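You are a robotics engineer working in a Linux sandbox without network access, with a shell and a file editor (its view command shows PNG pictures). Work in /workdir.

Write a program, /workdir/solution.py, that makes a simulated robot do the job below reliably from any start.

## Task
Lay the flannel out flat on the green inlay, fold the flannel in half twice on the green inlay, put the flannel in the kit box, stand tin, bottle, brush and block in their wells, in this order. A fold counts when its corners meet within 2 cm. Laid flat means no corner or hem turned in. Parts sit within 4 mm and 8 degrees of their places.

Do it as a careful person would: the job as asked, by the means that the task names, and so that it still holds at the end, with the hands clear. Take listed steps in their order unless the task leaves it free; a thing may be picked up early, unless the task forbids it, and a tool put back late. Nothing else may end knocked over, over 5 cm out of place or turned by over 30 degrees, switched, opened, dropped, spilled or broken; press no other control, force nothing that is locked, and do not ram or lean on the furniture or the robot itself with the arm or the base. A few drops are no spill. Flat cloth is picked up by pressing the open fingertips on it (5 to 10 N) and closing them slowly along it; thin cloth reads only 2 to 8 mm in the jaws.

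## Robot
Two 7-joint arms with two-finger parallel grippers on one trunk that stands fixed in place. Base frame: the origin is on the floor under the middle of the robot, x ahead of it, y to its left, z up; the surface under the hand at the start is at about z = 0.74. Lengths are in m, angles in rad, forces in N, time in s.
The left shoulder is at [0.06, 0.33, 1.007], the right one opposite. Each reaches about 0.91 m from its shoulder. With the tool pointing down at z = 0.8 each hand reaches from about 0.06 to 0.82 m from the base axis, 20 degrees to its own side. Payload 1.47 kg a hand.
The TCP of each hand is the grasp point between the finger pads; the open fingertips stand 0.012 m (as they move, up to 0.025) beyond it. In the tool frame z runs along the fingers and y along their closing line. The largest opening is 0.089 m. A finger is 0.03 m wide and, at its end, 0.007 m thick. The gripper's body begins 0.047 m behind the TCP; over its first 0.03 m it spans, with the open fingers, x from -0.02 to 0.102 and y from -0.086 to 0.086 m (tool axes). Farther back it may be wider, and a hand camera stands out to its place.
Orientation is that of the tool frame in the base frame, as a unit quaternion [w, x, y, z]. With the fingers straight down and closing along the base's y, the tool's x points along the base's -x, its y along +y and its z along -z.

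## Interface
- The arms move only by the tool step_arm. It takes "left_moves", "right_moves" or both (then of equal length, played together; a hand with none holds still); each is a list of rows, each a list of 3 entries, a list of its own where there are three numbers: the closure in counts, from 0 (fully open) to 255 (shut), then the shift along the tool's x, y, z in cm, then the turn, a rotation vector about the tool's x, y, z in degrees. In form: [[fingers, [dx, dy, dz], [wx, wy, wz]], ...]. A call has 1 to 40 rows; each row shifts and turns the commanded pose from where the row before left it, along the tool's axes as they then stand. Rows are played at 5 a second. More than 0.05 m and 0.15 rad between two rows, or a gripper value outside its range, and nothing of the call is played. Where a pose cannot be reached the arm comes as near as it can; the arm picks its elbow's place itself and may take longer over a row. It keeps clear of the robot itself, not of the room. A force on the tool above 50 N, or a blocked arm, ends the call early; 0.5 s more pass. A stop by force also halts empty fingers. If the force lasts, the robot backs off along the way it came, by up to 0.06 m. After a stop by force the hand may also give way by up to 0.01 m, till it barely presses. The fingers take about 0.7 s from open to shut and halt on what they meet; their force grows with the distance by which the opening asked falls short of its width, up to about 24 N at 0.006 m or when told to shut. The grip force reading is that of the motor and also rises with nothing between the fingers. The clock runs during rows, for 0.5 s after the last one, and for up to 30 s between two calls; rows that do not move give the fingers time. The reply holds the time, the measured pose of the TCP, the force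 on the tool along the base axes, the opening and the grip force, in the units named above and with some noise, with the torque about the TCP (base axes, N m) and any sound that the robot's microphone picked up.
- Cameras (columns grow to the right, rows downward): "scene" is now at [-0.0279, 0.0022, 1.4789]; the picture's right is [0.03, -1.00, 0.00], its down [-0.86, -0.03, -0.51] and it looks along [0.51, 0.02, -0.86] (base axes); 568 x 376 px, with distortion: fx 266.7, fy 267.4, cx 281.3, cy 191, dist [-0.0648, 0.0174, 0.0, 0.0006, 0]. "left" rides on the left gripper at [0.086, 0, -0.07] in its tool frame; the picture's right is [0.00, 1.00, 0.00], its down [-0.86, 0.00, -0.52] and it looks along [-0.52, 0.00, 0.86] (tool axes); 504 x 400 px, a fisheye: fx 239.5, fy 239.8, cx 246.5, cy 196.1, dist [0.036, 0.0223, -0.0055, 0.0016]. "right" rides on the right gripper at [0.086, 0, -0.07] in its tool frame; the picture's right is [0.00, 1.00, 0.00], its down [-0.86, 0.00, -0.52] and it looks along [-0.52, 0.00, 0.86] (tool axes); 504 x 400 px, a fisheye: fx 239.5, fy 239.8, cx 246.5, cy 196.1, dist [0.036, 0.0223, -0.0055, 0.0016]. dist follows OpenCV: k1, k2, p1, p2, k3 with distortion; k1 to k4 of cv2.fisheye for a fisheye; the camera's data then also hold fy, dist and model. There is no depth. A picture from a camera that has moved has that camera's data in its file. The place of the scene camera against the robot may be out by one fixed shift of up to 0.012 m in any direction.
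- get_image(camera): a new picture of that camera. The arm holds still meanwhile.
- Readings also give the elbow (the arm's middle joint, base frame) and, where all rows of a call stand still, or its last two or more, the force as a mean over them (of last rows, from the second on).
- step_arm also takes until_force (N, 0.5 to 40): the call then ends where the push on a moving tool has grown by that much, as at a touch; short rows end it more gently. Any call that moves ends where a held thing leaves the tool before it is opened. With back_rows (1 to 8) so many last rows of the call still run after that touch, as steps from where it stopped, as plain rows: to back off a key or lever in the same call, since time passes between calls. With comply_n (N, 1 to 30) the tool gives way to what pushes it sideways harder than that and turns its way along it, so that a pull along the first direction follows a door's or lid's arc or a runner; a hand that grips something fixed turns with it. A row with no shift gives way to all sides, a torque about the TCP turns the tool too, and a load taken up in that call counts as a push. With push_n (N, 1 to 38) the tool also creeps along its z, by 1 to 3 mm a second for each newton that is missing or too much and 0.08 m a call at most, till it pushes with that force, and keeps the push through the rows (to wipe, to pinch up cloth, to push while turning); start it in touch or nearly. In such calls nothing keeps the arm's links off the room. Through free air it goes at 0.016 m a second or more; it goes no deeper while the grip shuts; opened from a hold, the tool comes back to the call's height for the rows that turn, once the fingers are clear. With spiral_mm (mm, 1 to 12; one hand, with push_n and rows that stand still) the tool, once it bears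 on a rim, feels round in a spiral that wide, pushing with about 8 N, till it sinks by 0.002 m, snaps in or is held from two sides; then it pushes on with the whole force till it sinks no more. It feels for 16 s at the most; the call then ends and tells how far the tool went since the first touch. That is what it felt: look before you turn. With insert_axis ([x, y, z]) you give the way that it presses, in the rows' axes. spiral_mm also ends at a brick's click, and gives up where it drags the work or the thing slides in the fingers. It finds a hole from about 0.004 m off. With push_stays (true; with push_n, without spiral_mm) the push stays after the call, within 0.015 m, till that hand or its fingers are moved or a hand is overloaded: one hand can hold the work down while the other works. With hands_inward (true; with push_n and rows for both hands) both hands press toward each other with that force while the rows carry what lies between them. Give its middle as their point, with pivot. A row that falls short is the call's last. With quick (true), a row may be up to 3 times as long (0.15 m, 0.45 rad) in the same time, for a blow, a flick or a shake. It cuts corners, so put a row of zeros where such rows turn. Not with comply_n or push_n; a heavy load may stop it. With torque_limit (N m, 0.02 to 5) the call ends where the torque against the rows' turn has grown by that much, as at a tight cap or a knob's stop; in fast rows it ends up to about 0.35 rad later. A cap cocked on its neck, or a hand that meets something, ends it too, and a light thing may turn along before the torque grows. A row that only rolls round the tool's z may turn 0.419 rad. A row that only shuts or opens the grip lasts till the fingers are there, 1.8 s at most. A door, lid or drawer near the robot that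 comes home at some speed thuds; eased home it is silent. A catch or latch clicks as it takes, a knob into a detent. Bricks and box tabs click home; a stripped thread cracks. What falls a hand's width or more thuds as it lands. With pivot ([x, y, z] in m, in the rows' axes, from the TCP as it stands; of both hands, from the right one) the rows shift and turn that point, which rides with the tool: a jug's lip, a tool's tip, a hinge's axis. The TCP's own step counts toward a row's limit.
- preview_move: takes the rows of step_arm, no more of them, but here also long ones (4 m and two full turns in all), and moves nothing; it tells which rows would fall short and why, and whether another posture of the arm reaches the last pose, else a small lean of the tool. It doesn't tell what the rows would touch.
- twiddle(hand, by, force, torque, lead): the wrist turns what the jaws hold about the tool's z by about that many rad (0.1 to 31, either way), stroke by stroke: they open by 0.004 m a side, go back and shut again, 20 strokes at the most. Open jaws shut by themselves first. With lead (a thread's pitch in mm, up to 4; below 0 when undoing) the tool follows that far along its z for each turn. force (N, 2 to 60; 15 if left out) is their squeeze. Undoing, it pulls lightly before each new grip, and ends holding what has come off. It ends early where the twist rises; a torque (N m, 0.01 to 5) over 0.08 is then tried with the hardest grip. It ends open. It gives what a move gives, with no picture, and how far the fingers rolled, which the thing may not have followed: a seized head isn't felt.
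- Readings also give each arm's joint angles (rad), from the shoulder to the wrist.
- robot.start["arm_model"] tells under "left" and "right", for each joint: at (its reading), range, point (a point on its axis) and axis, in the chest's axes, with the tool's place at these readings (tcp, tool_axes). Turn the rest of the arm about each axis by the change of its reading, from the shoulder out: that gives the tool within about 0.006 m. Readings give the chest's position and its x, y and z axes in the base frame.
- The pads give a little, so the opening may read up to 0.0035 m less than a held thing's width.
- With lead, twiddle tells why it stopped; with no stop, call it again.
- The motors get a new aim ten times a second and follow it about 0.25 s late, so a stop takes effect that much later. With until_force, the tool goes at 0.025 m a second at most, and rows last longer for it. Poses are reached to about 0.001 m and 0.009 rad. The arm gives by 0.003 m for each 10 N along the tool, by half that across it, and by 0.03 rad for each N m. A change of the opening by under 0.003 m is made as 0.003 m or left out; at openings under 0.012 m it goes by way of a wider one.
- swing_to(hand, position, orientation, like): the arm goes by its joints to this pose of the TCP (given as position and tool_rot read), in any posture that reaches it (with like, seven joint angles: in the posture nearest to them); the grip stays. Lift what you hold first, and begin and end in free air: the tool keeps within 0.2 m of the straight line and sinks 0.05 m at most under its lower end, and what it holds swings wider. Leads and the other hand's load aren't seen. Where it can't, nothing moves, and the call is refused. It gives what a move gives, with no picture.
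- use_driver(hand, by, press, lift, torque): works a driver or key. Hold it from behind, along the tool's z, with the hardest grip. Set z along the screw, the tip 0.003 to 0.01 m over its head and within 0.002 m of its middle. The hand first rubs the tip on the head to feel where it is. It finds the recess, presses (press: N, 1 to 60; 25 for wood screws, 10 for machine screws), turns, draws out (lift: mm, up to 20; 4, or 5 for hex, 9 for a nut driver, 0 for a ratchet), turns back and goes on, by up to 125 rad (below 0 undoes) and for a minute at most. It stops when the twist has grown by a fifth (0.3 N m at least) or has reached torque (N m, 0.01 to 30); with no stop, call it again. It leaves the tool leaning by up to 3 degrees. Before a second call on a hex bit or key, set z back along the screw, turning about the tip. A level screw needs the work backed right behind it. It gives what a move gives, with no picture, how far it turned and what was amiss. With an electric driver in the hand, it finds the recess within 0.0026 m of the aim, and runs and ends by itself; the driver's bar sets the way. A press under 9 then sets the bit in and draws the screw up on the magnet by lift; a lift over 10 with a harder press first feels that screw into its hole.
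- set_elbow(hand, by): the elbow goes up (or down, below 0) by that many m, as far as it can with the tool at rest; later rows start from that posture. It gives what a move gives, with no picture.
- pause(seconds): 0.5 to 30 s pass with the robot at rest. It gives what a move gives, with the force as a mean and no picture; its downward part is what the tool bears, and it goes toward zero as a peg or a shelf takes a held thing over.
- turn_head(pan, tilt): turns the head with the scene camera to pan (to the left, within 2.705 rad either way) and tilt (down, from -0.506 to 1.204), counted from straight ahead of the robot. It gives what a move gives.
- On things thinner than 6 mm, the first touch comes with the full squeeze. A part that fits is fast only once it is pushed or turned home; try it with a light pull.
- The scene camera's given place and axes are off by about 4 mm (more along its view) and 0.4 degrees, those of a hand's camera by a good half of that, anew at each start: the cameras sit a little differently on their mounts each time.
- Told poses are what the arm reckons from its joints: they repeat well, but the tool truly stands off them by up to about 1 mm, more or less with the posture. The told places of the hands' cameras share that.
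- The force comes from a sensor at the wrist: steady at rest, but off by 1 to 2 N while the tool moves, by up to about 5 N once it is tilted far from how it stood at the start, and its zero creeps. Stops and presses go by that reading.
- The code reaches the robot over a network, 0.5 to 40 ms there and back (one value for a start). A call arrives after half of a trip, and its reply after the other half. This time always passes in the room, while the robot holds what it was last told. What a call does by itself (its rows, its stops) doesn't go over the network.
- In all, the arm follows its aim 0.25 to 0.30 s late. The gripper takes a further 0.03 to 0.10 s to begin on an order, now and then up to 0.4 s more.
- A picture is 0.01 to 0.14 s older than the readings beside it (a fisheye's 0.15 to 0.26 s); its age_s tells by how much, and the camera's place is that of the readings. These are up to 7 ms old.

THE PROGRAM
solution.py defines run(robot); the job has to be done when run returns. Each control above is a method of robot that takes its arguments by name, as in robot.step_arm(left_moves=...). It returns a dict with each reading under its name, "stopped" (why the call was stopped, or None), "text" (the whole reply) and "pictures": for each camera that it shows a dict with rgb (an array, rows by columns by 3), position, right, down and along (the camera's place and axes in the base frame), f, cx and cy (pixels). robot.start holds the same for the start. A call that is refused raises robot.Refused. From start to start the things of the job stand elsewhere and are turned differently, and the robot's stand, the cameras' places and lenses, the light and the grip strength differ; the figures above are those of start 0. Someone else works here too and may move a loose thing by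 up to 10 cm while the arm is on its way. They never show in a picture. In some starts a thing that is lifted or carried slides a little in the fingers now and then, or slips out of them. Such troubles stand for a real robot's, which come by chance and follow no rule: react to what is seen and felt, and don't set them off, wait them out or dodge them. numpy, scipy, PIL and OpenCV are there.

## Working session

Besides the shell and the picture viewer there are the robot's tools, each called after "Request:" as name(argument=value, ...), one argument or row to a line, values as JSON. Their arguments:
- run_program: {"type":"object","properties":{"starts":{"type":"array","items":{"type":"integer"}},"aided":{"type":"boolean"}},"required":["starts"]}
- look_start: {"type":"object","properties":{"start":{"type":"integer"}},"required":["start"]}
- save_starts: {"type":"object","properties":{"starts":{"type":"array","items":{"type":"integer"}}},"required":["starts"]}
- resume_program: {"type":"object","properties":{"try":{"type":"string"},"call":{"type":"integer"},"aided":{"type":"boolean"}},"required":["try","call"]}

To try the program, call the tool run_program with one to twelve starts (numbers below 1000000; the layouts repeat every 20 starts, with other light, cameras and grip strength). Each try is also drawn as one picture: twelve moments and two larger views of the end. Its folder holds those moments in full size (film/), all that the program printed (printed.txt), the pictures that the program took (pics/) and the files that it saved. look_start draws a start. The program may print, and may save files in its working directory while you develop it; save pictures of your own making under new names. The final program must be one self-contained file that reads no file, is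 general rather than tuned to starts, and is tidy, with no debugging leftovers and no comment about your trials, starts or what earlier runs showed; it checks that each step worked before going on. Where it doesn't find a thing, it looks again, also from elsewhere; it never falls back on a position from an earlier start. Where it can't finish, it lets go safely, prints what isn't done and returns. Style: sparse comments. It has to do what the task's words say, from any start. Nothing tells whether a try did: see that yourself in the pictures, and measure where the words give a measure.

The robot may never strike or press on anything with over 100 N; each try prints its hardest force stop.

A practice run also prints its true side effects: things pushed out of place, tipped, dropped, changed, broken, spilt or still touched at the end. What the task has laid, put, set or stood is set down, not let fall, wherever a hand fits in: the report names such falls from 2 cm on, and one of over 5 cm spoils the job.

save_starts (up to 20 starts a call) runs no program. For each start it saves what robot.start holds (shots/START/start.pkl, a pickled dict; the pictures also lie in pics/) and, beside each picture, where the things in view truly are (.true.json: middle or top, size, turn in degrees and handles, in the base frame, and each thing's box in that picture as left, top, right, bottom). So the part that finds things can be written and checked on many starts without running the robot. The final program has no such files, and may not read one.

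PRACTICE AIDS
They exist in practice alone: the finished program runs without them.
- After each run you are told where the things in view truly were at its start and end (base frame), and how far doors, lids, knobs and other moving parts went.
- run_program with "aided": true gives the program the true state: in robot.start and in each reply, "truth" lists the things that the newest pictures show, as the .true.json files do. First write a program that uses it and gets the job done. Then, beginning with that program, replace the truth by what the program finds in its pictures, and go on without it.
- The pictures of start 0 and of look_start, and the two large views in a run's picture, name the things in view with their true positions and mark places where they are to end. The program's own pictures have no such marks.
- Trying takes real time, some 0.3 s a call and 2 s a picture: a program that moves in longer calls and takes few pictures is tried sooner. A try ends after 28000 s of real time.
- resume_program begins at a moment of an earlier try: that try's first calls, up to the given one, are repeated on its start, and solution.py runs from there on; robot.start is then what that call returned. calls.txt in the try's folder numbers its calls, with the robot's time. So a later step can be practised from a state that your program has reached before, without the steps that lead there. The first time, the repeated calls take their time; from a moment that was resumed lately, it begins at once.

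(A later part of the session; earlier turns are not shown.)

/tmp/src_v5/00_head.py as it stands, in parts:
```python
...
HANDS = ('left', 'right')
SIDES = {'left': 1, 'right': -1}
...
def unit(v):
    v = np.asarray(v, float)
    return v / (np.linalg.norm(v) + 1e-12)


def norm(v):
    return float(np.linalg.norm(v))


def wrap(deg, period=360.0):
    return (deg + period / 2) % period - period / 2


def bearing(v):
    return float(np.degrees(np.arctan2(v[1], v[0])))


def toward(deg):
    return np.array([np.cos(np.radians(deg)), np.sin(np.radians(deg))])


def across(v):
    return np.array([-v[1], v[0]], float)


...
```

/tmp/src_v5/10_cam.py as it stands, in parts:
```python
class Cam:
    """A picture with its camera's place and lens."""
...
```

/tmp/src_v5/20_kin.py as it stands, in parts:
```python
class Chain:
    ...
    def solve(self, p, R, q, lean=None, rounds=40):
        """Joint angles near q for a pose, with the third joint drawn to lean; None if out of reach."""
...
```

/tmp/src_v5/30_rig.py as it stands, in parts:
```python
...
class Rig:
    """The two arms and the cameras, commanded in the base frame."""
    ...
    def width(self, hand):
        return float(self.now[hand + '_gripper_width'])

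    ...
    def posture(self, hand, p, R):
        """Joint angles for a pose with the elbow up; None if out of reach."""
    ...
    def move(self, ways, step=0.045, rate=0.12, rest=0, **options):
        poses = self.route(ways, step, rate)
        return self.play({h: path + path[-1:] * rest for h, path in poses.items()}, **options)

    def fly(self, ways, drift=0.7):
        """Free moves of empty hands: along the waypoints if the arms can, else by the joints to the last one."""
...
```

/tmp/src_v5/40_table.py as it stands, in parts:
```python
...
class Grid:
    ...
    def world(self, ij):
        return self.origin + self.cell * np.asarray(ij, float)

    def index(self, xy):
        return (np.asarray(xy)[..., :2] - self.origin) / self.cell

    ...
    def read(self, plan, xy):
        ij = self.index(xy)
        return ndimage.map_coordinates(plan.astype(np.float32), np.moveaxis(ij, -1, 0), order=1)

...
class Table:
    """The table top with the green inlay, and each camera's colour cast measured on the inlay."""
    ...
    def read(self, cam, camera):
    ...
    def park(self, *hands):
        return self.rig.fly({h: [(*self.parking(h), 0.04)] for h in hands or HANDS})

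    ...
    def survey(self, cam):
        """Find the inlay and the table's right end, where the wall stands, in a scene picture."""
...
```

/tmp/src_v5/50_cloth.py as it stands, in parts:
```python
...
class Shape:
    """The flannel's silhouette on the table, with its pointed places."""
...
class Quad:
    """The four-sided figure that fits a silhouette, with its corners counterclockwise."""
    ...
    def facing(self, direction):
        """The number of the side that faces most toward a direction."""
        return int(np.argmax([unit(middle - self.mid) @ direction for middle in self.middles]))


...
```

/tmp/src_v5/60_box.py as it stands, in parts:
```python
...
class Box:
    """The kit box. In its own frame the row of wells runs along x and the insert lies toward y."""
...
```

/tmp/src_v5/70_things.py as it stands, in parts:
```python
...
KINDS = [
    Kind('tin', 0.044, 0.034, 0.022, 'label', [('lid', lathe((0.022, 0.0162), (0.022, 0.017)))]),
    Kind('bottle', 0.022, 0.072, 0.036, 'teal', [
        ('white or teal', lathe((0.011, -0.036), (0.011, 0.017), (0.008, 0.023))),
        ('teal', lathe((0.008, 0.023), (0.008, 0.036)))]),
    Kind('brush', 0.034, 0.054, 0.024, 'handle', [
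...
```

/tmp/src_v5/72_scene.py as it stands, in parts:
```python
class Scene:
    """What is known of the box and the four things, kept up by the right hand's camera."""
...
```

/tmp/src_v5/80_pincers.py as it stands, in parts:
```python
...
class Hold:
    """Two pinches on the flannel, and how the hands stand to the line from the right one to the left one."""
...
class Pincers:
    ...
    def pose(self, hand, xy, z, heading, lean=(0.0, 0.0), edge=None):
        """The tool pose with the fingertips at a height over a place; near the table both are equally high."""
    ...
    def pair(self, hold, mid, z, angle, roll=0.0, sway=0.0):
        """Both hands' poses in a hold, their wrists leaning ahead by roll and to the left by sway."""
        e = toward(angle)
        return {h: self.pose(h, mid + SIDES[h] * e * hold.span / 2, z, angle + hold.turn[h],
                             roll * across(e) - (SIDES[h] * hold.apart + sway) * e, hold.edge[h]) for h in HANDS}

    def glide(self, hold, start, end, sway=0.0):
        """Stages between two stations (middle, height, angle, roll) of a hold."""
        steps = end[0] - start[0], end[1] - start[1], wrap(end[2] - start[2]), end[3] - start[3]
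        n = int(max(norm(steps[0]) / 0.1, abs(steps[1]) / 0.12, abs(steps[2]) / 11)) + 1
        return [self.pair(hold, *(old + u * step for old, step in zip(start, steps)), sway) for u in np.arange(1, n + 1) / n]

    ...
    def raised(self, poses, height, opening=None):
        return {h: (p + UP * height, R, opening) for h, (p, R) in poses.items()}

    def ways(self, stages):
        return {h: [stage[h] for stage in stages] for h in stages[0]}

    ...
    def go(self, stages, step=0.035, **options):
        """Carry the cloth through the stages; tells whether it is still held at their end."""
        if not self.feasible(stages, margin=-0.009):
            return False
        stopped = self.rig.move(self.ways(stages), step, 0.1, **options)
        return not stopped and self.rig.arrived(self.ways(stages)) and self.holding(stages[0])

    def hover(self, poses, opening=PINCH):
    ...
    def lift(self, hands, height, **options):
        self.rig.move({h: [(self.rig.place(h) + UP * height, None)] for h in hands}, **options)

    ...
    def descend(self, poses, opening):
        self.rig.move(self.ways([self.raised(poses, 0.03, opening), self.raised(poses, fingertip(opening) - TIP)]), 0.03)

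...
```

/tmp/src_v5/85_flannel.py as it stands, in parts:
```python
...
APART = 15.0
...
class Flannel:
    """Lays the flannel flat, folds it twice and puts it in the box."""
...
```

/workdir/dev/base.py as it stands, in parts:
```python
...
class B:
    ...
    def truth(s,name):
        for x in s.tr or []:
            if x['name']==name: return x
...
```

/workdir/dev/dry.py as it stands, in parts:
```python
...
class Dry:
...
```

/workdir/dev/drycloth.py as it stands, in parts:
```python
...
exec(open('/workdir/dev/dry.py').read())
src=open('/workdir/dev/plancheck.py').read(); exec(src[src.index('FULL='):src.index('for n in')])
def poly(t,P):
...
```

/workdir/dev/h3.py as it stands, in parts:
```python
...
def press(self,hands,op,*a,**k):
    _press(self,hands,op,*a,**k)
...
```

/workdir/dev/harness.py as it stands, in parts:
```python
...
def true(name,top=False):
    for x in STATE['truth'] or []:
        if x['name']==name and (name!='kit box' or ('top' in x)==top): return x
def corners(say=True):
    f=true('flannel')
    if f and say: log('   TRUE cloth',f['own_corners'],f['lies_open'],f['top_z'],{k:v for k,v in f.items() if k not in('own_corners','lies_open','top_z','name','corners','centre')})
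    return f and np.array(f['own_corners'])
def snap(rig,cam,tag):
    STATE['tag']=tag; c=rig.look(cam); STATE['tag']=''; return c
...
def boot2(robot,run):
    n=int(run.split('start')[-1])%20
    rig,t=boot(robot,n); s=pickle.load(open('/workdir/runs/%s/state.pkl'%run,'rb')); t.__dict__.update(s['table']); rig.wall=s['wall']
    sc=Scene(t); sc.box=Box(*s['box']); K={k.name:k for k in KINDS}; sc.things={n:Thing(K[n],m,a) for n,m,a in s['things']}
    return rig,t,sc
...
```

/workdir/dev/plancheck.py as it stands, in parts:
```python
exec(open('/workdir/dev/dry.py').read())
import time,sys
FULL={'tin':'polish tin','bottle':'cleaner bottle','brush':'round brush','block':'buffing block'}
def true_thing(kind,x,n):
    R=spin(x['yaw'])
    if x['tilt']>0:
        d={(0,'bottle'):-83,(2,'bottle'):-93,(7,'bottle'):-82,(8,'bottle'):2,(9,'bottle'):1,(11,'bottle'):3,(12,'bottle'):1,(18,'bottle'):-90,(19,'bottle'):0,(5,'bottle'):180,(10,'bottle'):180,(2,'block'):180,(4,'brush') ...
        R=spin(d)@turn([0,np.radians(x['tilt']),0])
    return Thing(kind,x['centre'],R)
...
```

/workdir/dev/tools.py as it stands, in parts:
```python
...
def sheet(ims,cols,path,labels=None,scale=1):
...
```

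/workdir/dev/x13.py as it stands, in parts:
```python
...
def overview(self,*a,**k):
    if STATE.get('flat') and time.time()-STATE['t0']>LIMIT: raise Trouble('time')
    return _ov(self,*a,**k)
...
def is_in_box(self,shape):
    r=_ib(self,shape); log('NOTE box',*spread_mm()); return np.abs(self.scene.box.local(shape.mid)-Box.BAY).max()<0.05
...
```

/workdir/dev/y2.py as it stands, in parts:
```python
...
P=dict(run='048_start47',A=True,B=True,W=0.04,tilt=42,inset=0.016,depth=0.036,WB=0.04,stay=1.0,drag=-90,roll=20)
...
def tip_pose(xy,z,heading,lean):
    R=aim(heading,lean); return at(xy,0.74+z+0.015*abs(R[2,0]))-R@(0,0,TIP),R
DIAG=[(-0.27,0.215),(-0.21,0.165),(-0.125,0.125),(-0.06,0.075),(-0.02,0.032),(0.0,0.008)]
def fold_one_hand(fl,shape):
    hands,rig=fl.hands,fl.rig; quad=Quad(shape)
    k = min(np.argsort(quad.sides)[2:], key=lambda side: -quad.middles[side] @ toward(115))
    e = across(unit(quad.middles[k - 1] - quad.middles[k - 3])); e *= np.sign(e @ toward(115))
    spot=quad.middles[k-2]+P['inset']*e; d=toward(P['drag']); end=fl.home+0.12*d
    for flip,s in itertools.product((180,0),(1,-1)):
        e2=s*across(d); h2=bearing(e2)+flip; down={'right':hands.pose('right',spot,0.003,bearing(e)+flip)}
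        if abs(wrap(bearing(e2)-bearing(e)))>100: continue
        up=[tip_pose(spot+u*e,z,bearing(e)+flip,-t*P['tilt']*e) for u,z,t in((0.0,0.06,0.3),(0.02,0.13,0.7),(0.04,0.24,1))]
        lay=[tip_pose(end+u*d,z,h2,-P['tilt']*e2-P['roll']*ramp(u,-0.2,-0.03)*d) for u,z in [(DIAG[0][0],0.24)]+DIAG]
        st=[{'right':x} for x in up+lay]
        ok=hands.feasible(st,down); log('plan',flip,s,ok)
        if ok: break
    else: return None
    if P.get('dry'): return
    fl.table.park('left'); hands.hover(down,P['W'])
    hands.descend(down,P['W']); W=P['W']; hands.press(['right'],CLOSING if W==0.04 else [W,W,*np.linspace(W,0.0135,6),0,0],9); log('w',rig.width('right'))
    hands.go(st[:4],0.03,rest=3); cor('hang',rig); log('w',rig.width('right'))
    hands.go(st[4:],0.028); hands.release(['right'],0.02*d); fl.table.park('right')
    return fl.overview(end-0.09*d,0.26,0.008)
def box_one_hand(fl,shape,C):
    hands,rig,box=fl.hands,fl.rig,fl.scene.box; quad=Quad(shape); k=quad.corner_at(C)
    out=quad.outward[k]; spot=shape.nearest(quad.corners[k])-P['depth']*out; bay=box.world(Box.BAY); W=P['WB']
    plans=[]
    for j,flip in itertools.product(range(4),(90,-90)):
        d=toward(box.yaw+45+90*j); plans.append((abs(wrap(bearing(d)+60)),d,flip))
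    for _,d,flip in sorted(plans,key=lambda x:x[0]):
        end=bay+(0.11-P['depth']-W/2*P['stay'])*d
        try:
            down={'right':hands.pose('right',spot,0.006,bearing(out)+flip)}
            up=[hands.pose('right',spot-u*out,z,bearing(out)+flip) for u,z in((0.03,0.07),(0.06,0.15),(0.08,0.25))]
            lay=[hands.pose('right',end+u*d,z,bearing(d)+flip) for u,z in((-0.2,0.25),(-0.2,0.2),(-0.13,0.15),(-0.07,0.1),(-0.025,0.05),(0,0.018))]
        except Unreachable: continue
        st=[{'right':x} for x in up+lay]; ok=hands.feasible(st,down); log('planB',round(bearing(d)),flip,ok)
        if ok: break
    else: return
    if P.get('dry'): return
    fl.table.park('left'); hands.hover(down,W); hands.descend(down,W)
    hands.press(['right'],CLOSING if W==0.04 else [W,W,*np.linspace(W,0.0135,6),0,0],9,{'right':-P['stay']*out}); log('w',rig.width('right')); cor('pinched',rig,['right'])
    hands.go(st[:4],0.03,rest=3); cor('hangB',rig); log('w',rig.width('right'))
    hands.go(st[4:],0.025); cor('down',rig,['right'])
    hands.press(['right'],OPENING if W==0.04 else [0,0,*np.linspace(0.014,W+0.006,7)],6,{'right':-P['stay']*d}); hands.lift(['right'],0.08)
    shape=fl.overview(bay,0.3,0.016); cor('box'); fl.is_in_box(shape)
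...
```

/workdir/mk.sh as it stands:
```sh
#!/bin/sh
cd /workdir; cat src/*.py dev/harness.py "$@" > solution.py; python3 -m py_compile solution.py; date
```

```bash
cd /workdir && sed -n 60,110p dev/drycloth.py; cat dev/dry.py | head -70
```

```text
            raise
    Rig.reach=rc
for n in (map(int,sys.argv[1:]) if sys.argv[1:] else range(20)):
    r=Dry(n); r.thin=True; rig=Rig(r); t=Table(rig); t.survey(t.read(Cam(r.start['pictures']['scene']),'scene')); t.park(); tr=truth(n); sc=Scene(t); t.look=lambda h:True
    c=np.array(tr['kit box']['centre'][:2]); k=np.array(tr['kit box top']['top'][:2]); sc.box=Box(c,bearing(c-k)-90,t.z)
    sc.things={k.name:true_thing(k,tr[FULL[k.name]],n) for k in KINDS}; out=[]; f=Flannel(sc); f.is_thin=lambda h:True; G=t.mid; H=f.home; t0=time.time()
    def step(name,fn,shape,xy=H,h=0.42):
        global cloth_plan,LE
        LE=[0]; cloth_plan=lambda *a:(shape.mask,np.ones_like(shape.mask)); f.overview(xy,h); ta=r.t
        try: x=fn(shape)
        except Unreachable: x='UNREACH'
        out.append('%s%s(%d,%ds)'%(name,'' if x is True or isinstance(x,Shape) or x is None else ' '+str(x).upper(),max(LE),r.t-ta))
    def heap(s,m=1):
        global cloth_plan
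        A=H+(-0.12,-0.16)+0.45*toward(58); cone=poly(t,[A,A-toward(58+m*17)*0.29,A-toward(58)*0.39,A-toward(58-m*10)*0.28]); cloth_plan=lambda *a:(cone.mask,None); return f.open_heap(s)
    def spread(away):
        def fn(s):
            f.let_go_at=[p for p,_,_ in s.tips() if (p-s.mid)@toward(away)>0]; plan=f.plan_spread(s,f.hems(s,Quad(s))[:1 if s.area>0.07 else 2],SD[0])
            return bool(plan) and f.spread(s,*plan)
        return fn
    sc.box_moved=lambda:False
    if os.environ.get('BOX'):
        step('f1',f.fold_once,rect(t,H,.312,.312,3)); c=H+(0.01,0); step('f2',f.fold_twice,rect(t,c,.312,.158,25),c)
        c=np.array([max(0.52,t.low[0]+0.17)-0.055,H[1]-0.05]); step('box',f.into_box,rect(t,c,.16,.16,0),c,0.26); b=sc.box.world(Box.BAY); step('in',lambda s:bool(f.is_in_box(s)),rect(t,b,.16,.16,sc.box.yaw),b,0.3)
        print(n,np.round(G,2),' '.join(out),'short',r.short,'gap %.3f'%r.worst,'%.0fs'%(time.time()-t0),flush=True); continue
    for m in(1,-1): step('heap',lambda s:heap(s,m),poly(t,[G+(-0.18,-0.05),G+(-0.05,0.07),G+(0.13,0),G+(0,-0.05)])); E=np.mean(f.let_go_at,0); sd=1 if E[0]>G[0] else -1; f.let_go_at=[]; step('kite%d'%sd,spread(90-90*sd),poly(t,[E+(0,0.19),E+(-sd*0.28,0.07),E+(-sd*0.13,-0.21),E+(0,-0.14)]))
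    if os.environ.get('KITE'): print(n,' '.join(out),flush=True); continue
    for nm,away,ang in(('near',0,0),('far',180,0),('L',-60,30),('R',60,-30),): step(nm,spread(away),rect(t,H,.312,.312,ang) if ang==0 else rect(t,H+(0.02,0),.312,.312,ang))
    SD[0]=[1]
    for nm,away in(('Rhem',90),('Lhem',-90)): step(nm,spread(away),rect(t,H+(0.01,0),.312,.312,5))
    SD[0]=(1,-1)
    if os.environ.get('SPR'): c=H+(0.01,0); step('f2',f.fold_twice,rect(t,c,.312,.158,25),c); print(n,np.round(G,2),' '.join(out),'short',r.short,'gap %.3f'%r.worst,'%.0fs'%(time.time()-t0),flush=True); continue
    E=np.array([np.clip(0.57,G[0]+0.01,G[0]+0.08),H[1]+0.05]); step('tri',spread(0),poly(t,[E+(0,0.21),E+(-0.225,0),E+(0,-0.21)]))
    for sk in(0.01,-0.01): step('sq',f.stretch,rect(t,H,.312,.312,0,sk))
    for k in range(4): step('p%d'%k,lambda s:next((str(u) for u in(0,.35) for P in [(Quad(s).corners-0.026*Quad(s).outward)[[k,k-3]]] if f.pull(s,P+u*(s.mid-P.mean(0)),0.02)),False),rect(t,H,.312,.312,0)); t.park()
    for k in range(2): step('m%d'%k,lambda s:f.pull(s,(Quad(s).middles*0.87+0.13*s.mid)[k::2],0.02),rect(t,H,.312,.312,0)); t.park()
    for k in range(4): step('w%d'%k,lambda s:f.wipe_open(s,Quad(s),k) or f.rig.opening['left']>0.07 or f.rig.opening['right']>0.07,rect(t,H,.312,.312,0)); t.park()
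    for sx in(1,-1): step('turn%d'%sx,lambda s:f.turn_over(s,H+(sx*0.15,0.15)),rect(t,H,.312,.312,-5*sx))
    step('f1',f.fold_once,rect(t,H,.312,.312,3))
    c=H+(0.01,0); step('f2',f.fold_twice,rect(t,c,.312,.158,25),c)
    c=np.array([max(0.52,t.low[0]+0.17)-0.055,H[1]-0.05]); step('box',f.into_box,rect(t,c,.16,.16,0),c,0.26); b=sc.box.world(Box.BAY); step('in',lambda s:bool(f.is_in_box(s)),rect(t,b,.16,.16,sc.box.yaw),b,0.3)
    step('fetch',lambda s:f.fetch(s) or f.hands.holding(['right']),rect(t,b,.16,.16,sc.box.yaw),b); _ab(f.hands,H)
    print(n,np.round(G,2),round(H[1]-G[1],2),' '.join(out),'short',r.short,'gap %.3f'%r.worst,'sw',r.swings,'%.0fs'%(time.time()-t0),flush=True)
exec(open('/workdir/dev/off.py').read())
class Dry:
    "kinematics-only stand-in for the robot"
    class Refused(Exception): pass
    def __init__(s,i,q=None):
        s.start=pickle.load(open(f'/workdir/shots/{i}/start.pkl','rb')); s.rig=Rig(s); s.rig.wall=truth(i)['green inlay']['top'][1]-0.70
        s.q={h:s.rig.joints(h) for h in HANDS}; s.w={h:0.0887 for h in HANDS}; s.t=0; s.worst=1; s.short=0; s.truth=None; s.swings=0
    def reply(s,stopped=None):
        r={'stopped':stopped,'t':round(s.t,1),'text':'','truth':s.truth,'pictures':s.start['pictures']}
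        for h in HANDS:
            p,R,_,_=s.rig.chain[h].frames(s.q[h]); x,y,z,w=Rotation.from_matrix(R).as_quat()
            r.update({h+'_position':np.round(p,4).tolist(),h+'_tool_rot':[w,x,y,z],h+'_joint angles':s.q[h].tolist(),h+'_gripper_width':max(s.w[h],0.0026),h+'_force':[0,0,0],h+'_finger_force':0})
        return r
    def step_arm(s,left_moves=None,right_moves=None,quick=False,**k):
        mv={h:m for h,m in zip(HANDS,(left_moves,right_moves)) if m}; pose={h:s.rig.chain[h].frames(s.q[h])[:2] for h in mv}
        assert len({len(m) for m in mv.values()})==1 and len(next(iter(mv.values())))<=40
        for rows in zip(*mv.values()):
            s.t+=0.2
            for h,(c,d,w) in zip(mv,rows):
                f=3 if quick else 1
                assert norm(d)<=5*f and np.radians(norm(w))<=0.15*f,(d,w)
                p,R=pose[h]; pose[h]=p+R@np.array(d)/100,R@turn(np.radians(w)); s.w[h]=np.interp(-c,[-x for x in COUNTS],OPENINGS)
                q=s.rig.chain[h].solve(*pose[h],s.q[h])
                if q is None or not s.rig.chain[h].allows(q,0): s.short+=1; print('  DRY short',h,np.round(pose[h][0],3),np.round(aim_of(pose[h][1])[0]),None if q is None else np.round(q,2)); return s.reply()
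                s.q[h]=q
            g=s.rig.room(s.q,s.w); s.worst=min(s.worst,g)
            if g<0: print('  DRY gap',round(g,3),[np.round(pose[h][0],3) for h in mv])
        s.t+=0.5; return s.reply()
    def swing_to(s,hand,position,orientation,like):
        q0=s.q[hand]; q1=np.array(like); s.swings+=1
        g=min(s.rig.room({**s.q,hand:q0+(q1-q0)*u},s.w) for u in np.linspace(0,1,15))
        if g<0: print('  DRY swing refused',hand,round(g,3)); raise s.Refused('near')
        s.q[hand]=q1; s.t+=3; return s.reply()
    def get_image(s,camera): return s.reply()
    def pause(s,seconds): return s.reply()
```

```bash
cd /workdir && cat > dev/dryy.py <<'EOF'
# dry set-up for experiments: exec this, then use f (Flannel), t, rect(), setshape()
import sys,time
exec(open('/workdir/dev/dry.py').read())
src=open('/workdir/dev/plancheck.py').read(); exec(src[src.index('FULL='):src.index('for n in')])
def poly(t,P):
    m=np.zeros(t.grid.shape,np.uint8); cv2.fillPoly(m,[np.int32(np.round(t.grid.index(np.array(P))))[:,::-1]],1); return Shape(t.grid,m>0)
def rect(t,c,a,b,ang,skew=0): return poly(t,[c+toward(ang)*u*a/2+across(toward(ang))*(v*b/2+u*skew) for u,v in((1,1),(-1,1),(-1,-1),(1,-1))])
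Flannel.closer=lambda s,shape,h,tip:(shape,tip); Flannel.unmoved=lambda *a:True
log=print; snap=lambda *a:0; true=lambda *a:None
def setshape(shape):
    global cloth_plan
    cloth_plan=lambda *a:(shape.mask,np.ones_like(shape.mask)); return shape
def setup(n):
    r=Dry(n); rig=Rig(r); t=Table(rig); t.survey(t.read(Cam(r.start['pictures']['scene']),'scene')); t.park(); tr=truth(n); sc=Scene(t); t.look=lambda h:True
    c=np.array(tr['kit box']['centre'][:2]); k=np.array(tr['kit box top']['top'][:2]); sc.box=Box(c,bearing(c-k)-90,t.z)
    sc.things={k.name:true_thing(k,tr[FULL[k.name]],n) for k in KINDS}; sc.box_moved=lambda:False; return r,t,Flannel(sc)
EOF
python - <<'EOF'
exec(open('/workdir/dev/dryy.py').read()); exec(open('/workdir/dev/y2.py').read())
cor=lambda *a:0
r,t,f=setup(7); s=setshape(rect(t,f.home+(0.01,0),.312,.158,25)); print(f.home)
fold_one_hand(f,s); print(r.short,r.worst,r.t)
c=f.home+(0,-0.04); s=setshape(rect(t,c,.156,.156,45)); box_one_hand(f,s,c+(0,-0.11)); print(r.short,r.worst,r.t)
EOF
```

```text
[0.46  0.182]
plan 180 -1 False
plan 0 -1 False
0 0.11298958246575452 6.7
planB -48 90 True
w 0.0026
w 0.0026
0 0.11110386962140584 30.49999999999994
```

```bash
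cd /workdir && python - <<'EOF'
exec(open('/workdir/dev/dryy.py').read()); exec(open('/workdir/dev/y2.py').read())
cor=lambda *a:0
r,t,f=setup(7); s=setshape(rect(t,f.home+(0.01,0),.312,.158,25)); print(f.home)
P['dry']=True
for tilt in(42,30):
  for roll in (0,20):
    for drag in range(-180,180,30):
        res=[]; log=lambda *a:res.append(a[1:]); P.update(drag=drag,tilt=tilt,roll=roll); fold_one_hand(f,s); print(tilt,roll,drag,[x[:2] for x in res if x[2]],end=' | ')
    print()
EOF
```

```text
[0.46  0.182]
42 0 -180 [] | 42 0 -150 [] | 42 0 -120 [] | 42 0 -90 [] | 42 0 -60 [] | 42 0 -30 [] | 42 0 0 [] | 42 0 30 [] | 42 0 60 [] | 42 0 90 [] | 42 0 120 [] | 42 0 150 [] | 
42 20 -180 [] | 42 20 -150 [] | 42 20 -120 [] | 42 20 -90 [] | 42 20 -60 [] | 42 20 -30 [] | 42 20 0 [] | 42 20 30 [] | 42 20 60 [] | 42 20 90 [] | 42 20 120 [] | 42 20 150 [] | 
30 0 -180 [] | 30 0 -150 [] | 30 0 -120 [] | 30 0 -90 [] | 30 0 -60 [] | 30 0 -30 [] | 30 0 0 [] | 30 0 30 [] | 30 0 60 [] | 30 0 90 [] | 30 0 120 [] | 30 0 150 [] | 
30 20 -180 [] | 30 20 -150 [] | 30 20 -120 [] | 30 20 -90 [] | 30 20 -60 [] | 30 20 -30 [] | 30 20 0 [] | 30 20 30 [] | 30 20 60 [] | 30 20 90 [] | 30 20 120 [] | 30 20 150 [] | 
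```

```bash
cd /workdir && python - <<'EOF'
exec(open('/workdir/dev/dryy.py').read()); exec(open('/workdir/dev/y2.py').read())
r,t,f=setup(7); e=toward(115); spot=f.home+(0.01,0)-0.063*e; rig=f.rig
for flip in (180,0):
    d=f.hands.pose('right',spot,0.003,115+flip); q=rig.posture('right',*d); print(flip,np.round(q,2))
    for u,z,tt in((0.0,0.06,0.3),(0.02,0.13,0.7),(0.04,0.24,1)):
        p=tip_pose(spot+u*e,z,115+flip,-tt*42*e); q=rig.chain['right'].solve(*p,q); print('  ',q if q is None else np.round(q,2))
        if q is None: break
print(rig.chain['right'].lo,rig.chain['right'].hi)
EOF
```

```text
180 [ 0.5   0.83  0.4   1.48 -0.38  0.91  2.15]
   [ 0.66  0.81  0.33  1.3  -0.46  1.21  2.24]
   [ 0.94  1.03  0.22  0.71 -0.6   1.73  2.21]
   None
0 [ 0.5   0.83  0.4   1.48 -0.38  0.91 -0.99]
   [ 0.66  0.81  0.33  1.3  -0.46  1.21 -0.9 ]
   [ 0.94  1.03  0.22  0.71 -0.6   1.73 -0.93]
   None
[-3.05433 -2.02458 -3.05433 -0.05236 -3.05433 -1.65806 -3.05433] [3.05433 2.05949 3.05433 3.15905 3.05433 3.10669 3.05433]
```

```bash
cd /workdir && python - <<'EOF'
s=open('dev/y2.py').read()
a=s.index('def fold_one_hand'); b=s.index('def box_one_hand')
body=s[a:b].replace("'right'","'LEFT'").replace("park('left')","park('right')").replace("'LEFT'","'left'").replace("cor('hang',rig)","cor('hang',rig,('left','scene'))")
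open('dev/y2.py','w').write(s[:a]+body+s[b:])
EOF
python - <<'EOF'
exec(open('/workdir/dev/dryy.py').read()); exec(open('/workdir/dev/y2.py').read())
cor=lambda *a:0
r,t,f=setup(7); s=setshape(rect(t,f.home+(0.01,0),.312,.158,25)); print(f.home)
P['dry']=True
for tilt in(42,):
  for roll in (0,20):
    for drag in range(-180,180,30):
        res=[]; log=lambda *a:res.append(a[1:]); P.update(drag=drag,tilt=tilt,roll=roll); fold_one_hand(f,s); print(tilt,roll,drag,[x[:2] for x in res if x[2]],end=' | ')
    print()
EOF
```

```text
[0.46  0.182]
42 0 -180 [(180, -1)] | 42 0 -150 [(180, -1)] | 42 0 -120 [] | 42 0 -90 [(180, -1)] | 42 0 -60 [(180, 1)] | 42 0 -30 [(180, 1)] | 42 0 0 [(180, 1)] | 42 0 30 [(180, 1)] | 42 0 60 [(180, 1)] | 42 0 90 [(180, 1)] | 42 0 120 [(180, 1)] | 42 0 150 [(180, -1)] | 
42 20 -180 [(0, -1)] | 42 20 -150 [] | 42 20 -120 [] | 42 20 -90 [(180, -1)] | 42 20 -60 [(180, 1)] | 42 20 -30 [(180, 1)] | 42 20 0 [(180, 1)] | 42 20 30 [(180, 1)] | 42 20 60 [(180, 1)] | 42 20 90 [(180, 1)] | 42 20 120 [(0, -1)] | 42 20 150 [(0, -1)] | 
```

```bash
cd /workdir && echo "P.update(drag=-45,roll=20)" > dev/param.py && ./mk.sh dev/h2.py dev/h3.py dev/y2.py
```

```text
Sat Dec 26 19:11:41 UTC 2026
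```

Request:
resume_program(
  try="048_start47",
  call=103,
  aided=true,
)

```text
start 47: the program ran to its end; ended at 220 s after 16 calls; force stops 0; side effects: none; picture: runs/054_start47/film.png
truly, at the start (base frame, m): flannel middle [0.433, 0.14, 0.756], its own corners [[0.543, 0.164, 0.741], [0.435, 0.138, 0.741], [0.283, 0.102, 0.741], [0.439, 0.207, 0.741]], 25% lying open; green inlay top [0.47, 0.15, 0.74], turned -90.0 degrees; kit box top [0.402, -0.146, 0.746], turned 175.0 degrees; kit box middle [0.4, -0.179, 0.755], turned 175.0 degrees; polish tin middle [0.594, -0.255, 0.763], turned -42.0 degrees; cleaner bottle middle [0.598, -0.379, 0.751], turned -172.0 degrees; round brush middle [0.594, -0.171, 0.773], turned -83.0 degrees; buffing block middle [0.576, -0.051, 0.752], turned 109.0 degrees; small goods board middle [0.598, -0.207, 0.743], turned -83.0 degrees
truly, at the end (base frame, m): flannel middle [0.482, 0.185, 0.746], its own corners [[0.41, 0.252, 0.749], [0.385, 0.235, 0.748], [0.403, 0.248, 0.741], [0.424, 0.265, 0.745]], 27% lying open; green inlay top [0.47, 0.15, 0.74], turned -90.0 degrees; kit box top [0.402, -0.146, 0.746], turned 175.0 degrees; kit box middle [0.4, -0.179, 0.755], turned 175.0 degrees; polish tin middle [0.594, -0.255, 0.763], turned -42.0 degrees; cleaner bottle middle [0.598, -0.379, 0.751], turned -172.0 degrees; round brush middle [0.594, -0.171, 0.773], turned -83.0 degrees; buffing block middle [0.576, -0.051, 0.752], turned 109.0 degrees; small goods board middle [0.598, -0.207, 0.743], turned -83.0 degrees
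plan 180 1 True
w 0.0021
C hang xy 52 [[347, 309, 46], [328, 306, 42], [348, 285, 42], [379, 296, 43]] top 0.993
w 0.0021
VIEW 16 area 0.27 sides [158, 150, 161, 192] diag [249, 215] blunt 24 stray 19 | open 0.27 d [30, 23, 27, 20, 11, 49] 
C fold2 xy 49 [[410, 252, 9], [385, 235, 8], [403, 248, 1], [424, 265, 5]] top 0.773
FOLDED 2 False
planB -50 90 False
planB -50 -90 False
planB -140 90 False
planB -140 -90 False
planB 40 90 False
planB 40 -90 False
planB 130 90 False
planB 130 -90 False
```

```bash
cd /workdir; ls -d runs/054*; python dev/pv.py '054*' 4 0.9 over pinched hang hangB down
```

```text
runs/054_start47
```

View /tmp/a.png

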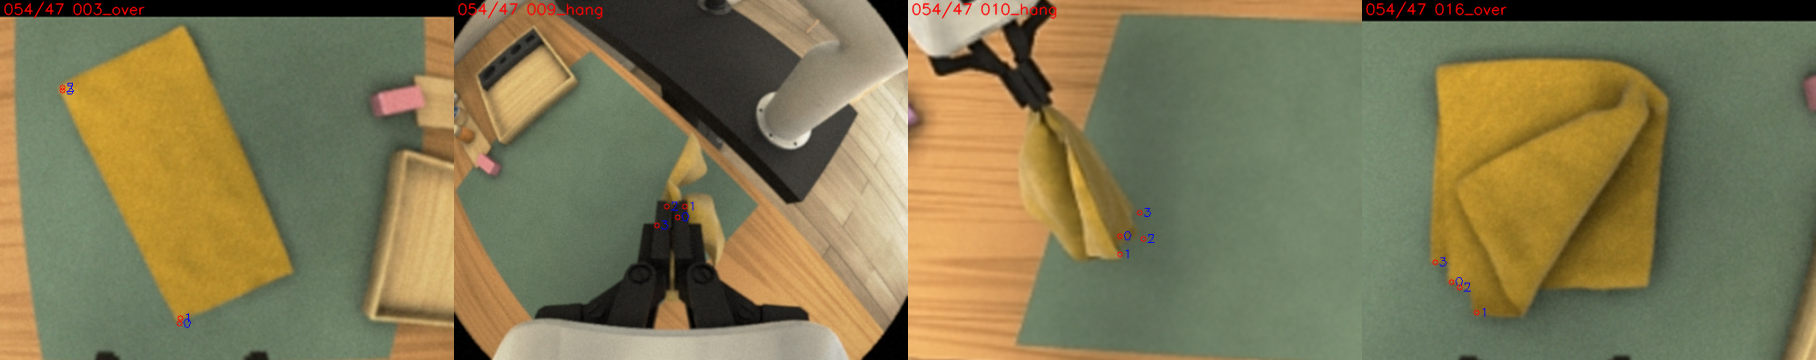

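```bash
cd /workdir && echo "P.update(A=False)" > dev/param.py && python - <<'EOF'
exec(open('/workdir/dev/dryy.py').read()); exec(open('/workdir/dev/y2.py').read())
cor=lambda *a:0
r,t,f=setup(7)
c=np.array([0.465,0.132]); s=setshape(rect(t,c,.156,.156,0)); box_one_hand(f,s,c+(0.08,-0.08)); print(r.short,r.worst,r.t)
EOF
./mk.sh dev/h2.py dev/h3.py dev/y2.py
```

```text
planB -48 90 True
w 0.0026
w 0.0026
0 0.10170337506813532 30.899999999999938
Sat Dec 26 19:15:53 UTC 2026
```

Request:
resume_program(
  try="048_start47",
  call=103,
  aided=true,
)

```text
start 47: the program ran to its end; ended at 217 s after 16 calls; force stops 0; side effects: none; picture: runs/055_start47/film.png
truly, at the start (base frame, m): flannel middle [0.433, 0.14, 0.756], its own corners [[0.543, 0.164, 0.741], [0.435, 0.138, 0.741], [0.283, 0.102, 0.741], [0.439, 0.207, 0.741]], 25% lying open; green inlay top [0.47, 0.15, 0.74], turned -90.0 degrees; kit box top [0.402, -0.146, 0.746], turned 175.0 degrees; kit box middle [0.4, -0.179, 0.755], turned 175.0 degrees; polish tin middle [0.594, -0.255, 0.763], turned -42.0 degrees; cleaner bottle middle [0.598, -0.379, 0.751], turned -172.0 degrees; round brush middle [0.594, -0.171, 0.773], turned -83.0 degrees; buffing block middle [0.576, -0.051, 0.752], turned 109.0 degrees; small goods board middle [0.598, -0.207, 0.743], turned -83.0 degrees
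truly, at the end (base frame, m): flannel middle [0.47, 0.16, 0.744], its own corners [[0.396, 0.236, 0.749], [0.403, 0.235, 0.746], [0.401, 0.242, 0.741], [0.419, 0.245, 0.743]], 25% lying open; green inlay top [0.47, 0.15, 0.74], turned -90.0 degrees; kit box top [0.402, -0.146, 0.746], turned 175.0 degrees; kit box middle [0.4, -0.179, 0.755], turned 175.0 degrees; polish tin middle [0.594, -0.255, 0.763], turned -42.0 degrees; cleaner bottle middle [0.598, -0.379, 0.751], turned -172.0 degrees; round brush middle [0.594, -0.171, 0.773], turned -83.0 degrees; buffing block middle [0.576, -0.051, 0.752], turned 109.0 degrees; small goods board middle [0.598, -0.207, 0.743], turned -83.0 degrees
DRAPE 13 True
VIEW 16 area 0.26 sides [157, 160, 162, 155] diag [222, 227] blunt 6 stray 5 | open 0.25 d [8, 9, 18, 25, 11, 19] 
C fold2 xy 25 [[396, 236, 9], [403, 235, 6], [401, 242, 1], [419, 245, 3]] top 0.77
FOLDED 2 True
planB -50 90 False
planB -50 -90 False
planB -140 90 False
planB -140 -90 False
planB 40 90 False
planB 40 -90 False
planB 130 90 False
planB 130 -90 False
```

```bash
cd /workdir; python dev/pv.py '055*' 4 0.9 over pinched hang hangB down
```

```text
(no output)
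```

View /tmp/a.png

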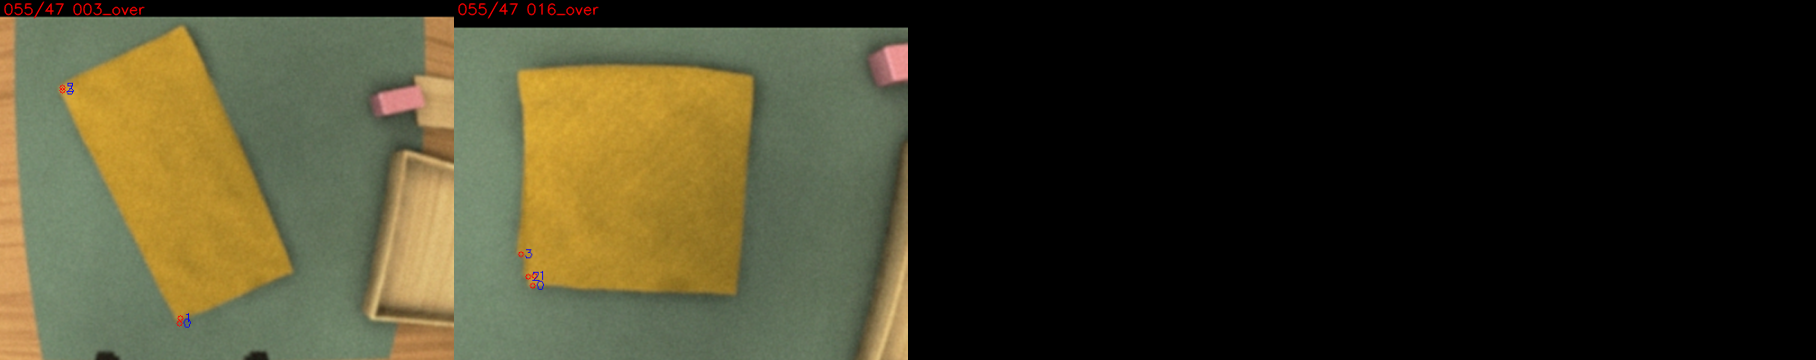

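```bash
cd /workdir && python - <<'EOF'
exec(open('/workdir/dev/off.py').read())
for r,n,cs in (('053',60,(114,127)),('053',61,(101,114)),('053',62,(130,143)),('053',63,(125,138)),('053',65,(168,181)),('053',67,(151,164)),('053',68,(132,147)),('053',69,(162,175)),('053',70,(138,151)),('049',47,(15,)),('050',47,(18,)),('051',47,(18,)),('052',47,(17,)),('055',47,(16,))):
    o=[]
    for c in cs:
        d=pickle.load(open(glob.glob('runs/%s_start%d/p%03d_*.pkl'%(r,n,c))[0],'rb')); x=[x for x in d['truth'] if x['name']=='flannel'][0]; o.append((x['top_z'],x['centre'][2]))
    print(r,n,o)
print(x)
ims=[]
for n,c in((60,130),(61,117),(62,146),(63,141),(65,184),(67,167),(68,150),(69,178),(70,154)):
    fs=[f for f in sorted(glob.glob('runs/053_start%d/p*_hover.pkl'%n)) if c<int(f.split('/p')[-1][:3])<c+7][:2]
    ims+=[pickle.load(open(f,'rb'))['pic']['rgb'][60:330,90:410,::-1].copy() for f in fs]
sheet(ims,6,'/tmp/a.png',[str(i//2) for i in range(len(ims))],1)
EOF
```

```text
053 60 [(0.753, 0.742), (0.768, 0.744)]
053 61 [(0.751, 0.742), (0.761, 0.745)]
053 62 [(0.755, 0.743), (0.758, 0.743)]
053 63 [(0.75, 0.742), (0.757, 0.744)]
053 65 [(0.758, 0.742), (0.768, 0.745)]
053 67 [(0.753, 0.742), (0.768, 0.744)]
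053 68 [(0.756, 0.742), (0.765, 0.745)]
053 69 [(0.756, 0.743), (0.773, 0.746)]
053 70 [(0.757, 0.743), (0.757, 0.744)]
049 47 [(0.764, 0.744)]
050 47 [(0.756, 0.743)]
051 47 [(0.761, 0.744)]
052 47 [(0.757, 0.743)]
055 47 [(0.77, 0.744)]
{'name': 'flannel', 'centre': [0.47, 0.16, 0.744], 'corners': [[0.387, 0.082, 0.745], [0.544, 0.076, 0.75], [0.544, 0.228, 0.77], [0.401, 0.242, 0.741]], 'top_z': 0.77, 'own_corners': [[0.396, 0.236, 0.749], [0.403, 0.235, 0.746], [0.401, 0.242, 0.741], [0.419, 0.245, 0.743]], 'lies_open': 0.25}
```

View /tmp/a.png

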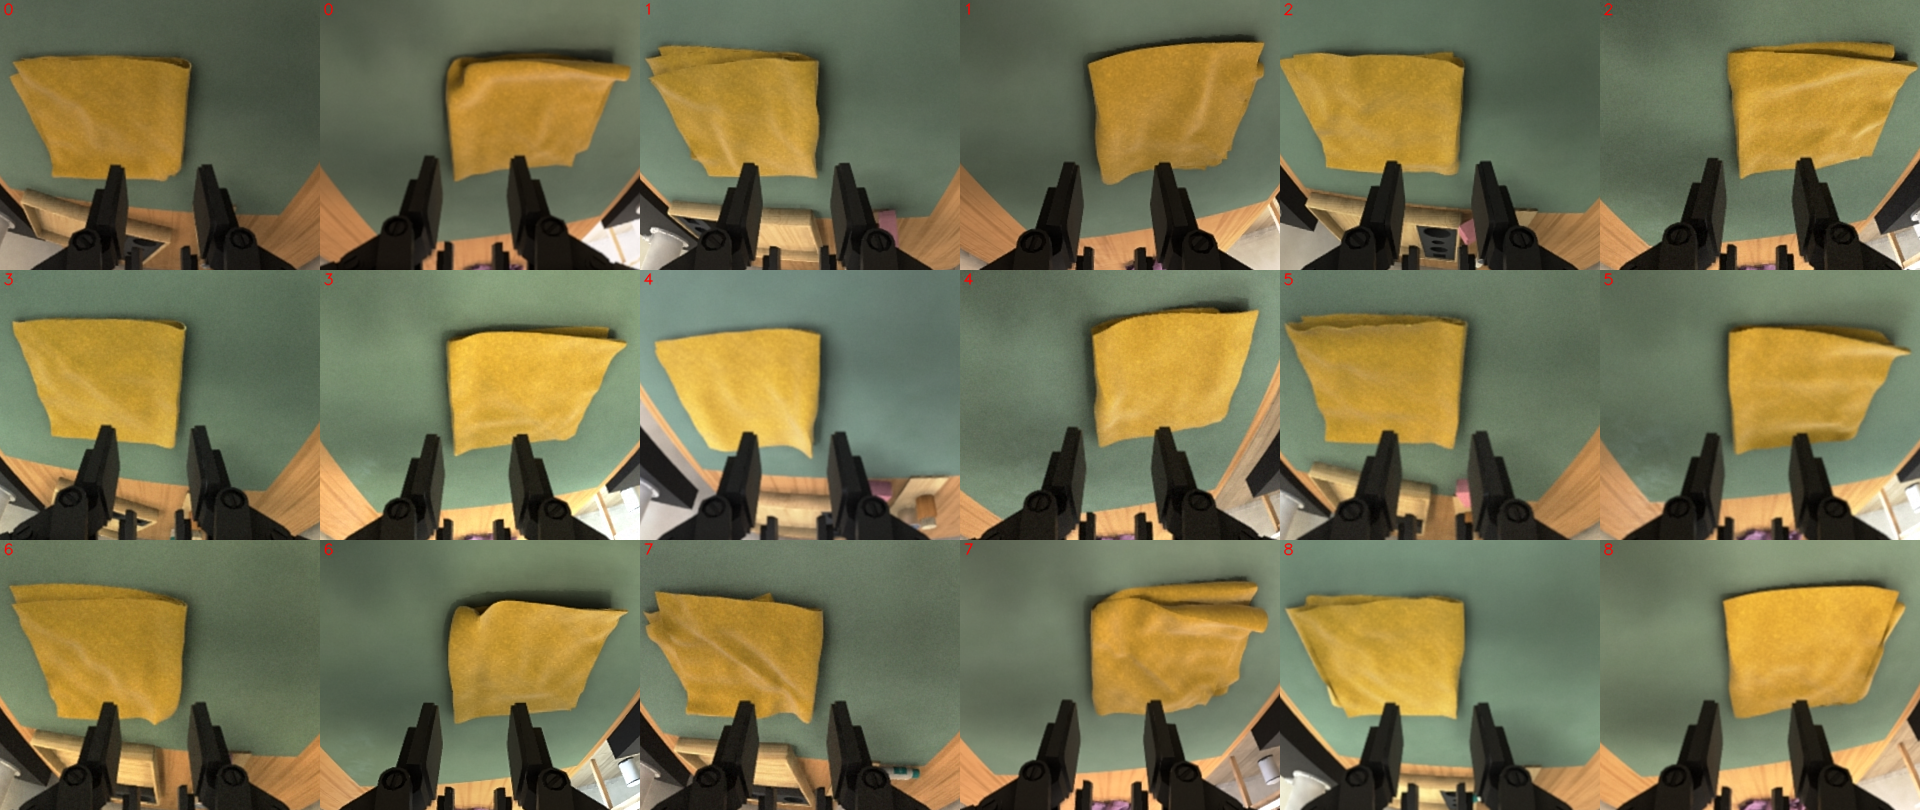

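```bash
cd /workdir && cat runs/055_start47/calls.txt | tail -8; cat > dev/y3.py <<'EOF'
# transfer by a wide gather, from a twice-folded moment
P=dict(run='048_start47',pat=True,W=0.07,F=10,stub=0.016,stop=0.024,up=0.008,box=True,side=0.066)
exec(open('/workdir/dev/param.py').read())
def cor(tag,rig=None,cams=('left',)):
    for c in cams if rig else (): snap(rig,c,tag)
    f=true('flannel')
    if not f: log(tag,None); return
    C=np.array(f['own_corners']); log('C',tag,'xy %.0f'%(1e3*max(norm((a-b)[:2]) for a in C for b in C)),np.round(1e3*(C-(0,0,.74))).astype(int).tolist(),'top',f['top_z'],[rig.width(h) for h in HANDS] if rig else ''); return C
def frame(shape):
    quad=Quad(shape); k=quad.facing(toward(0)); e=unit(quad.corners[(k+1)%4]-quad.corners[k]); return quad.middles[k],e,across(e)
def pair_at(hands,m,e,z,side):
    return {h:hands.pose(h,m+SIDES[h]*side*e,z,bearing(SIDES[h]*e),-SIDES[h]*APART*e) for h in HANDS}
def pat(fl,shape):
    hands,rig=fl.hands,fl.rig; m,e,back=frame(shape)
    st=[hands.raised(pair_at(hands,m+u*back,e,0.004,0.066),z,0.0) for u,z in((0.035,0.05),(0.03,0.022),(0.012,0.014),(0.004,0.004))]
    rig.fly(hands.ways(st[:1])); rig.move(hands.ways(st[1:]),0.012,rest=1); rig.move(hands.ways([hands.raised(hands.poses(),0.07,0.07)])); cor('pat',rig)
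def transfer(fl,shape):
    hands,rig,box=fl.hands,fl.rig,fl.scene.box; m,e,back=frame(shape); W=P['W']
    poses=pair_at(hands,m+(P['stub']+W/2)*back,e,0.006,P['side'])
    hands.hover(poses,W); hands.descend(poses,W)
    hands.press(HANDS,[W,W,*np.linspace(W,P['stop'],7)],P['F']); cor('ridge',rig)
    hands.lift(HANDS,P['up'],rest=1); now=hands.poses()
    rig.move(hands.ways([hands.raised(now,0.0,0.0)]*4+[hands.raised(now,0.03)]*2)); cor('pinched',rig)
    hold=Hold(hands.poses(),APART); hold.span-=0.002
    bay=box.world(Box.BAY); angle=wrap(box.yaw-85,90)+85; on=toward(angle-90); end=0.078-P['stub']-W
    lifted,over=(hold.mid+0.04*back,0.16,hold.angle,0),(bay+(end-0.11)*on,0.16,angle,0)
    carry=[hands.pair(hold,hold.mid+0.02*back,0.09,hold.angle),hands.pair(hold,*lifted),*hands.glide(hold,lifted,over)]
    lay=[hands.pair(hold,bay+(end+u)*on,z,angle) for u,z in((-0.11,0.095),(-0.05,0.06),(-0.02,0.035),(0,0.018))]
    log('go',hands.go(carry,0.04)); cor('hang',rig); log('go',hands.go(lay,0.02)); cor('down',rig)
    hands.press(HANDS,[0,0,*np.linspace(0.014,W+0.008,8)],6,{h:-on for h in HANDS}); hands.lift(HANDS,0.08)
    shape=fl.overview(bay,0.3,0.016); cor('box'); fl.is_in_box(shape)
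def run(robot):
    rig,t,sc=boot2(robot,P['run']); fl=Flannel(sc); hands=fl.hands; log(P)
    shape=fl.overview((0.47,0.16)*np.ones(2),0.26,0.008); cor('fold2')
    if P['pat']: pat(fl,shape); shape=fl.overview(shape.mid,0.26,0.008); cor('patted')
    if P['box']: transfer(fl,shape)
    print(*[l for l in open('log.txt') if not l.startswith(('#','   ','{','C once'))],sep='')
EOF
echo "" > dev/param.py; python - <<'EOF'
exec(open('/workdir/dev/dryy.py').read()); exec(open('/workdir/dev/y3.py').read())
cor=lambda *a:0
r,t,f=setup(7)
c=np.array([0.47,0.16]); s=setshape(rect(t,c,.156,.156,-2)); f.overview(c,0.26); pat(f,s); f.overview(c,0.26); transfer(f,s); print(r.short,r.worst,r.t)
EOF
./mk.sh dev/h2.py dev/h3.py dev/y3.py
```

```text
112 201.8 s step_arm
113 203.7 s step_arm
114 207.5 s step_arm
115 211.1 s step_arm
116 212.8 s step_arm
117 214.9 s step_arm
118 217.3 s step_arm
119 217.3 s get_image
go True
go True
0 0.03533419692981446 49.70000000000015
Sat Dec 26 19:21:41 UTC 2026
```

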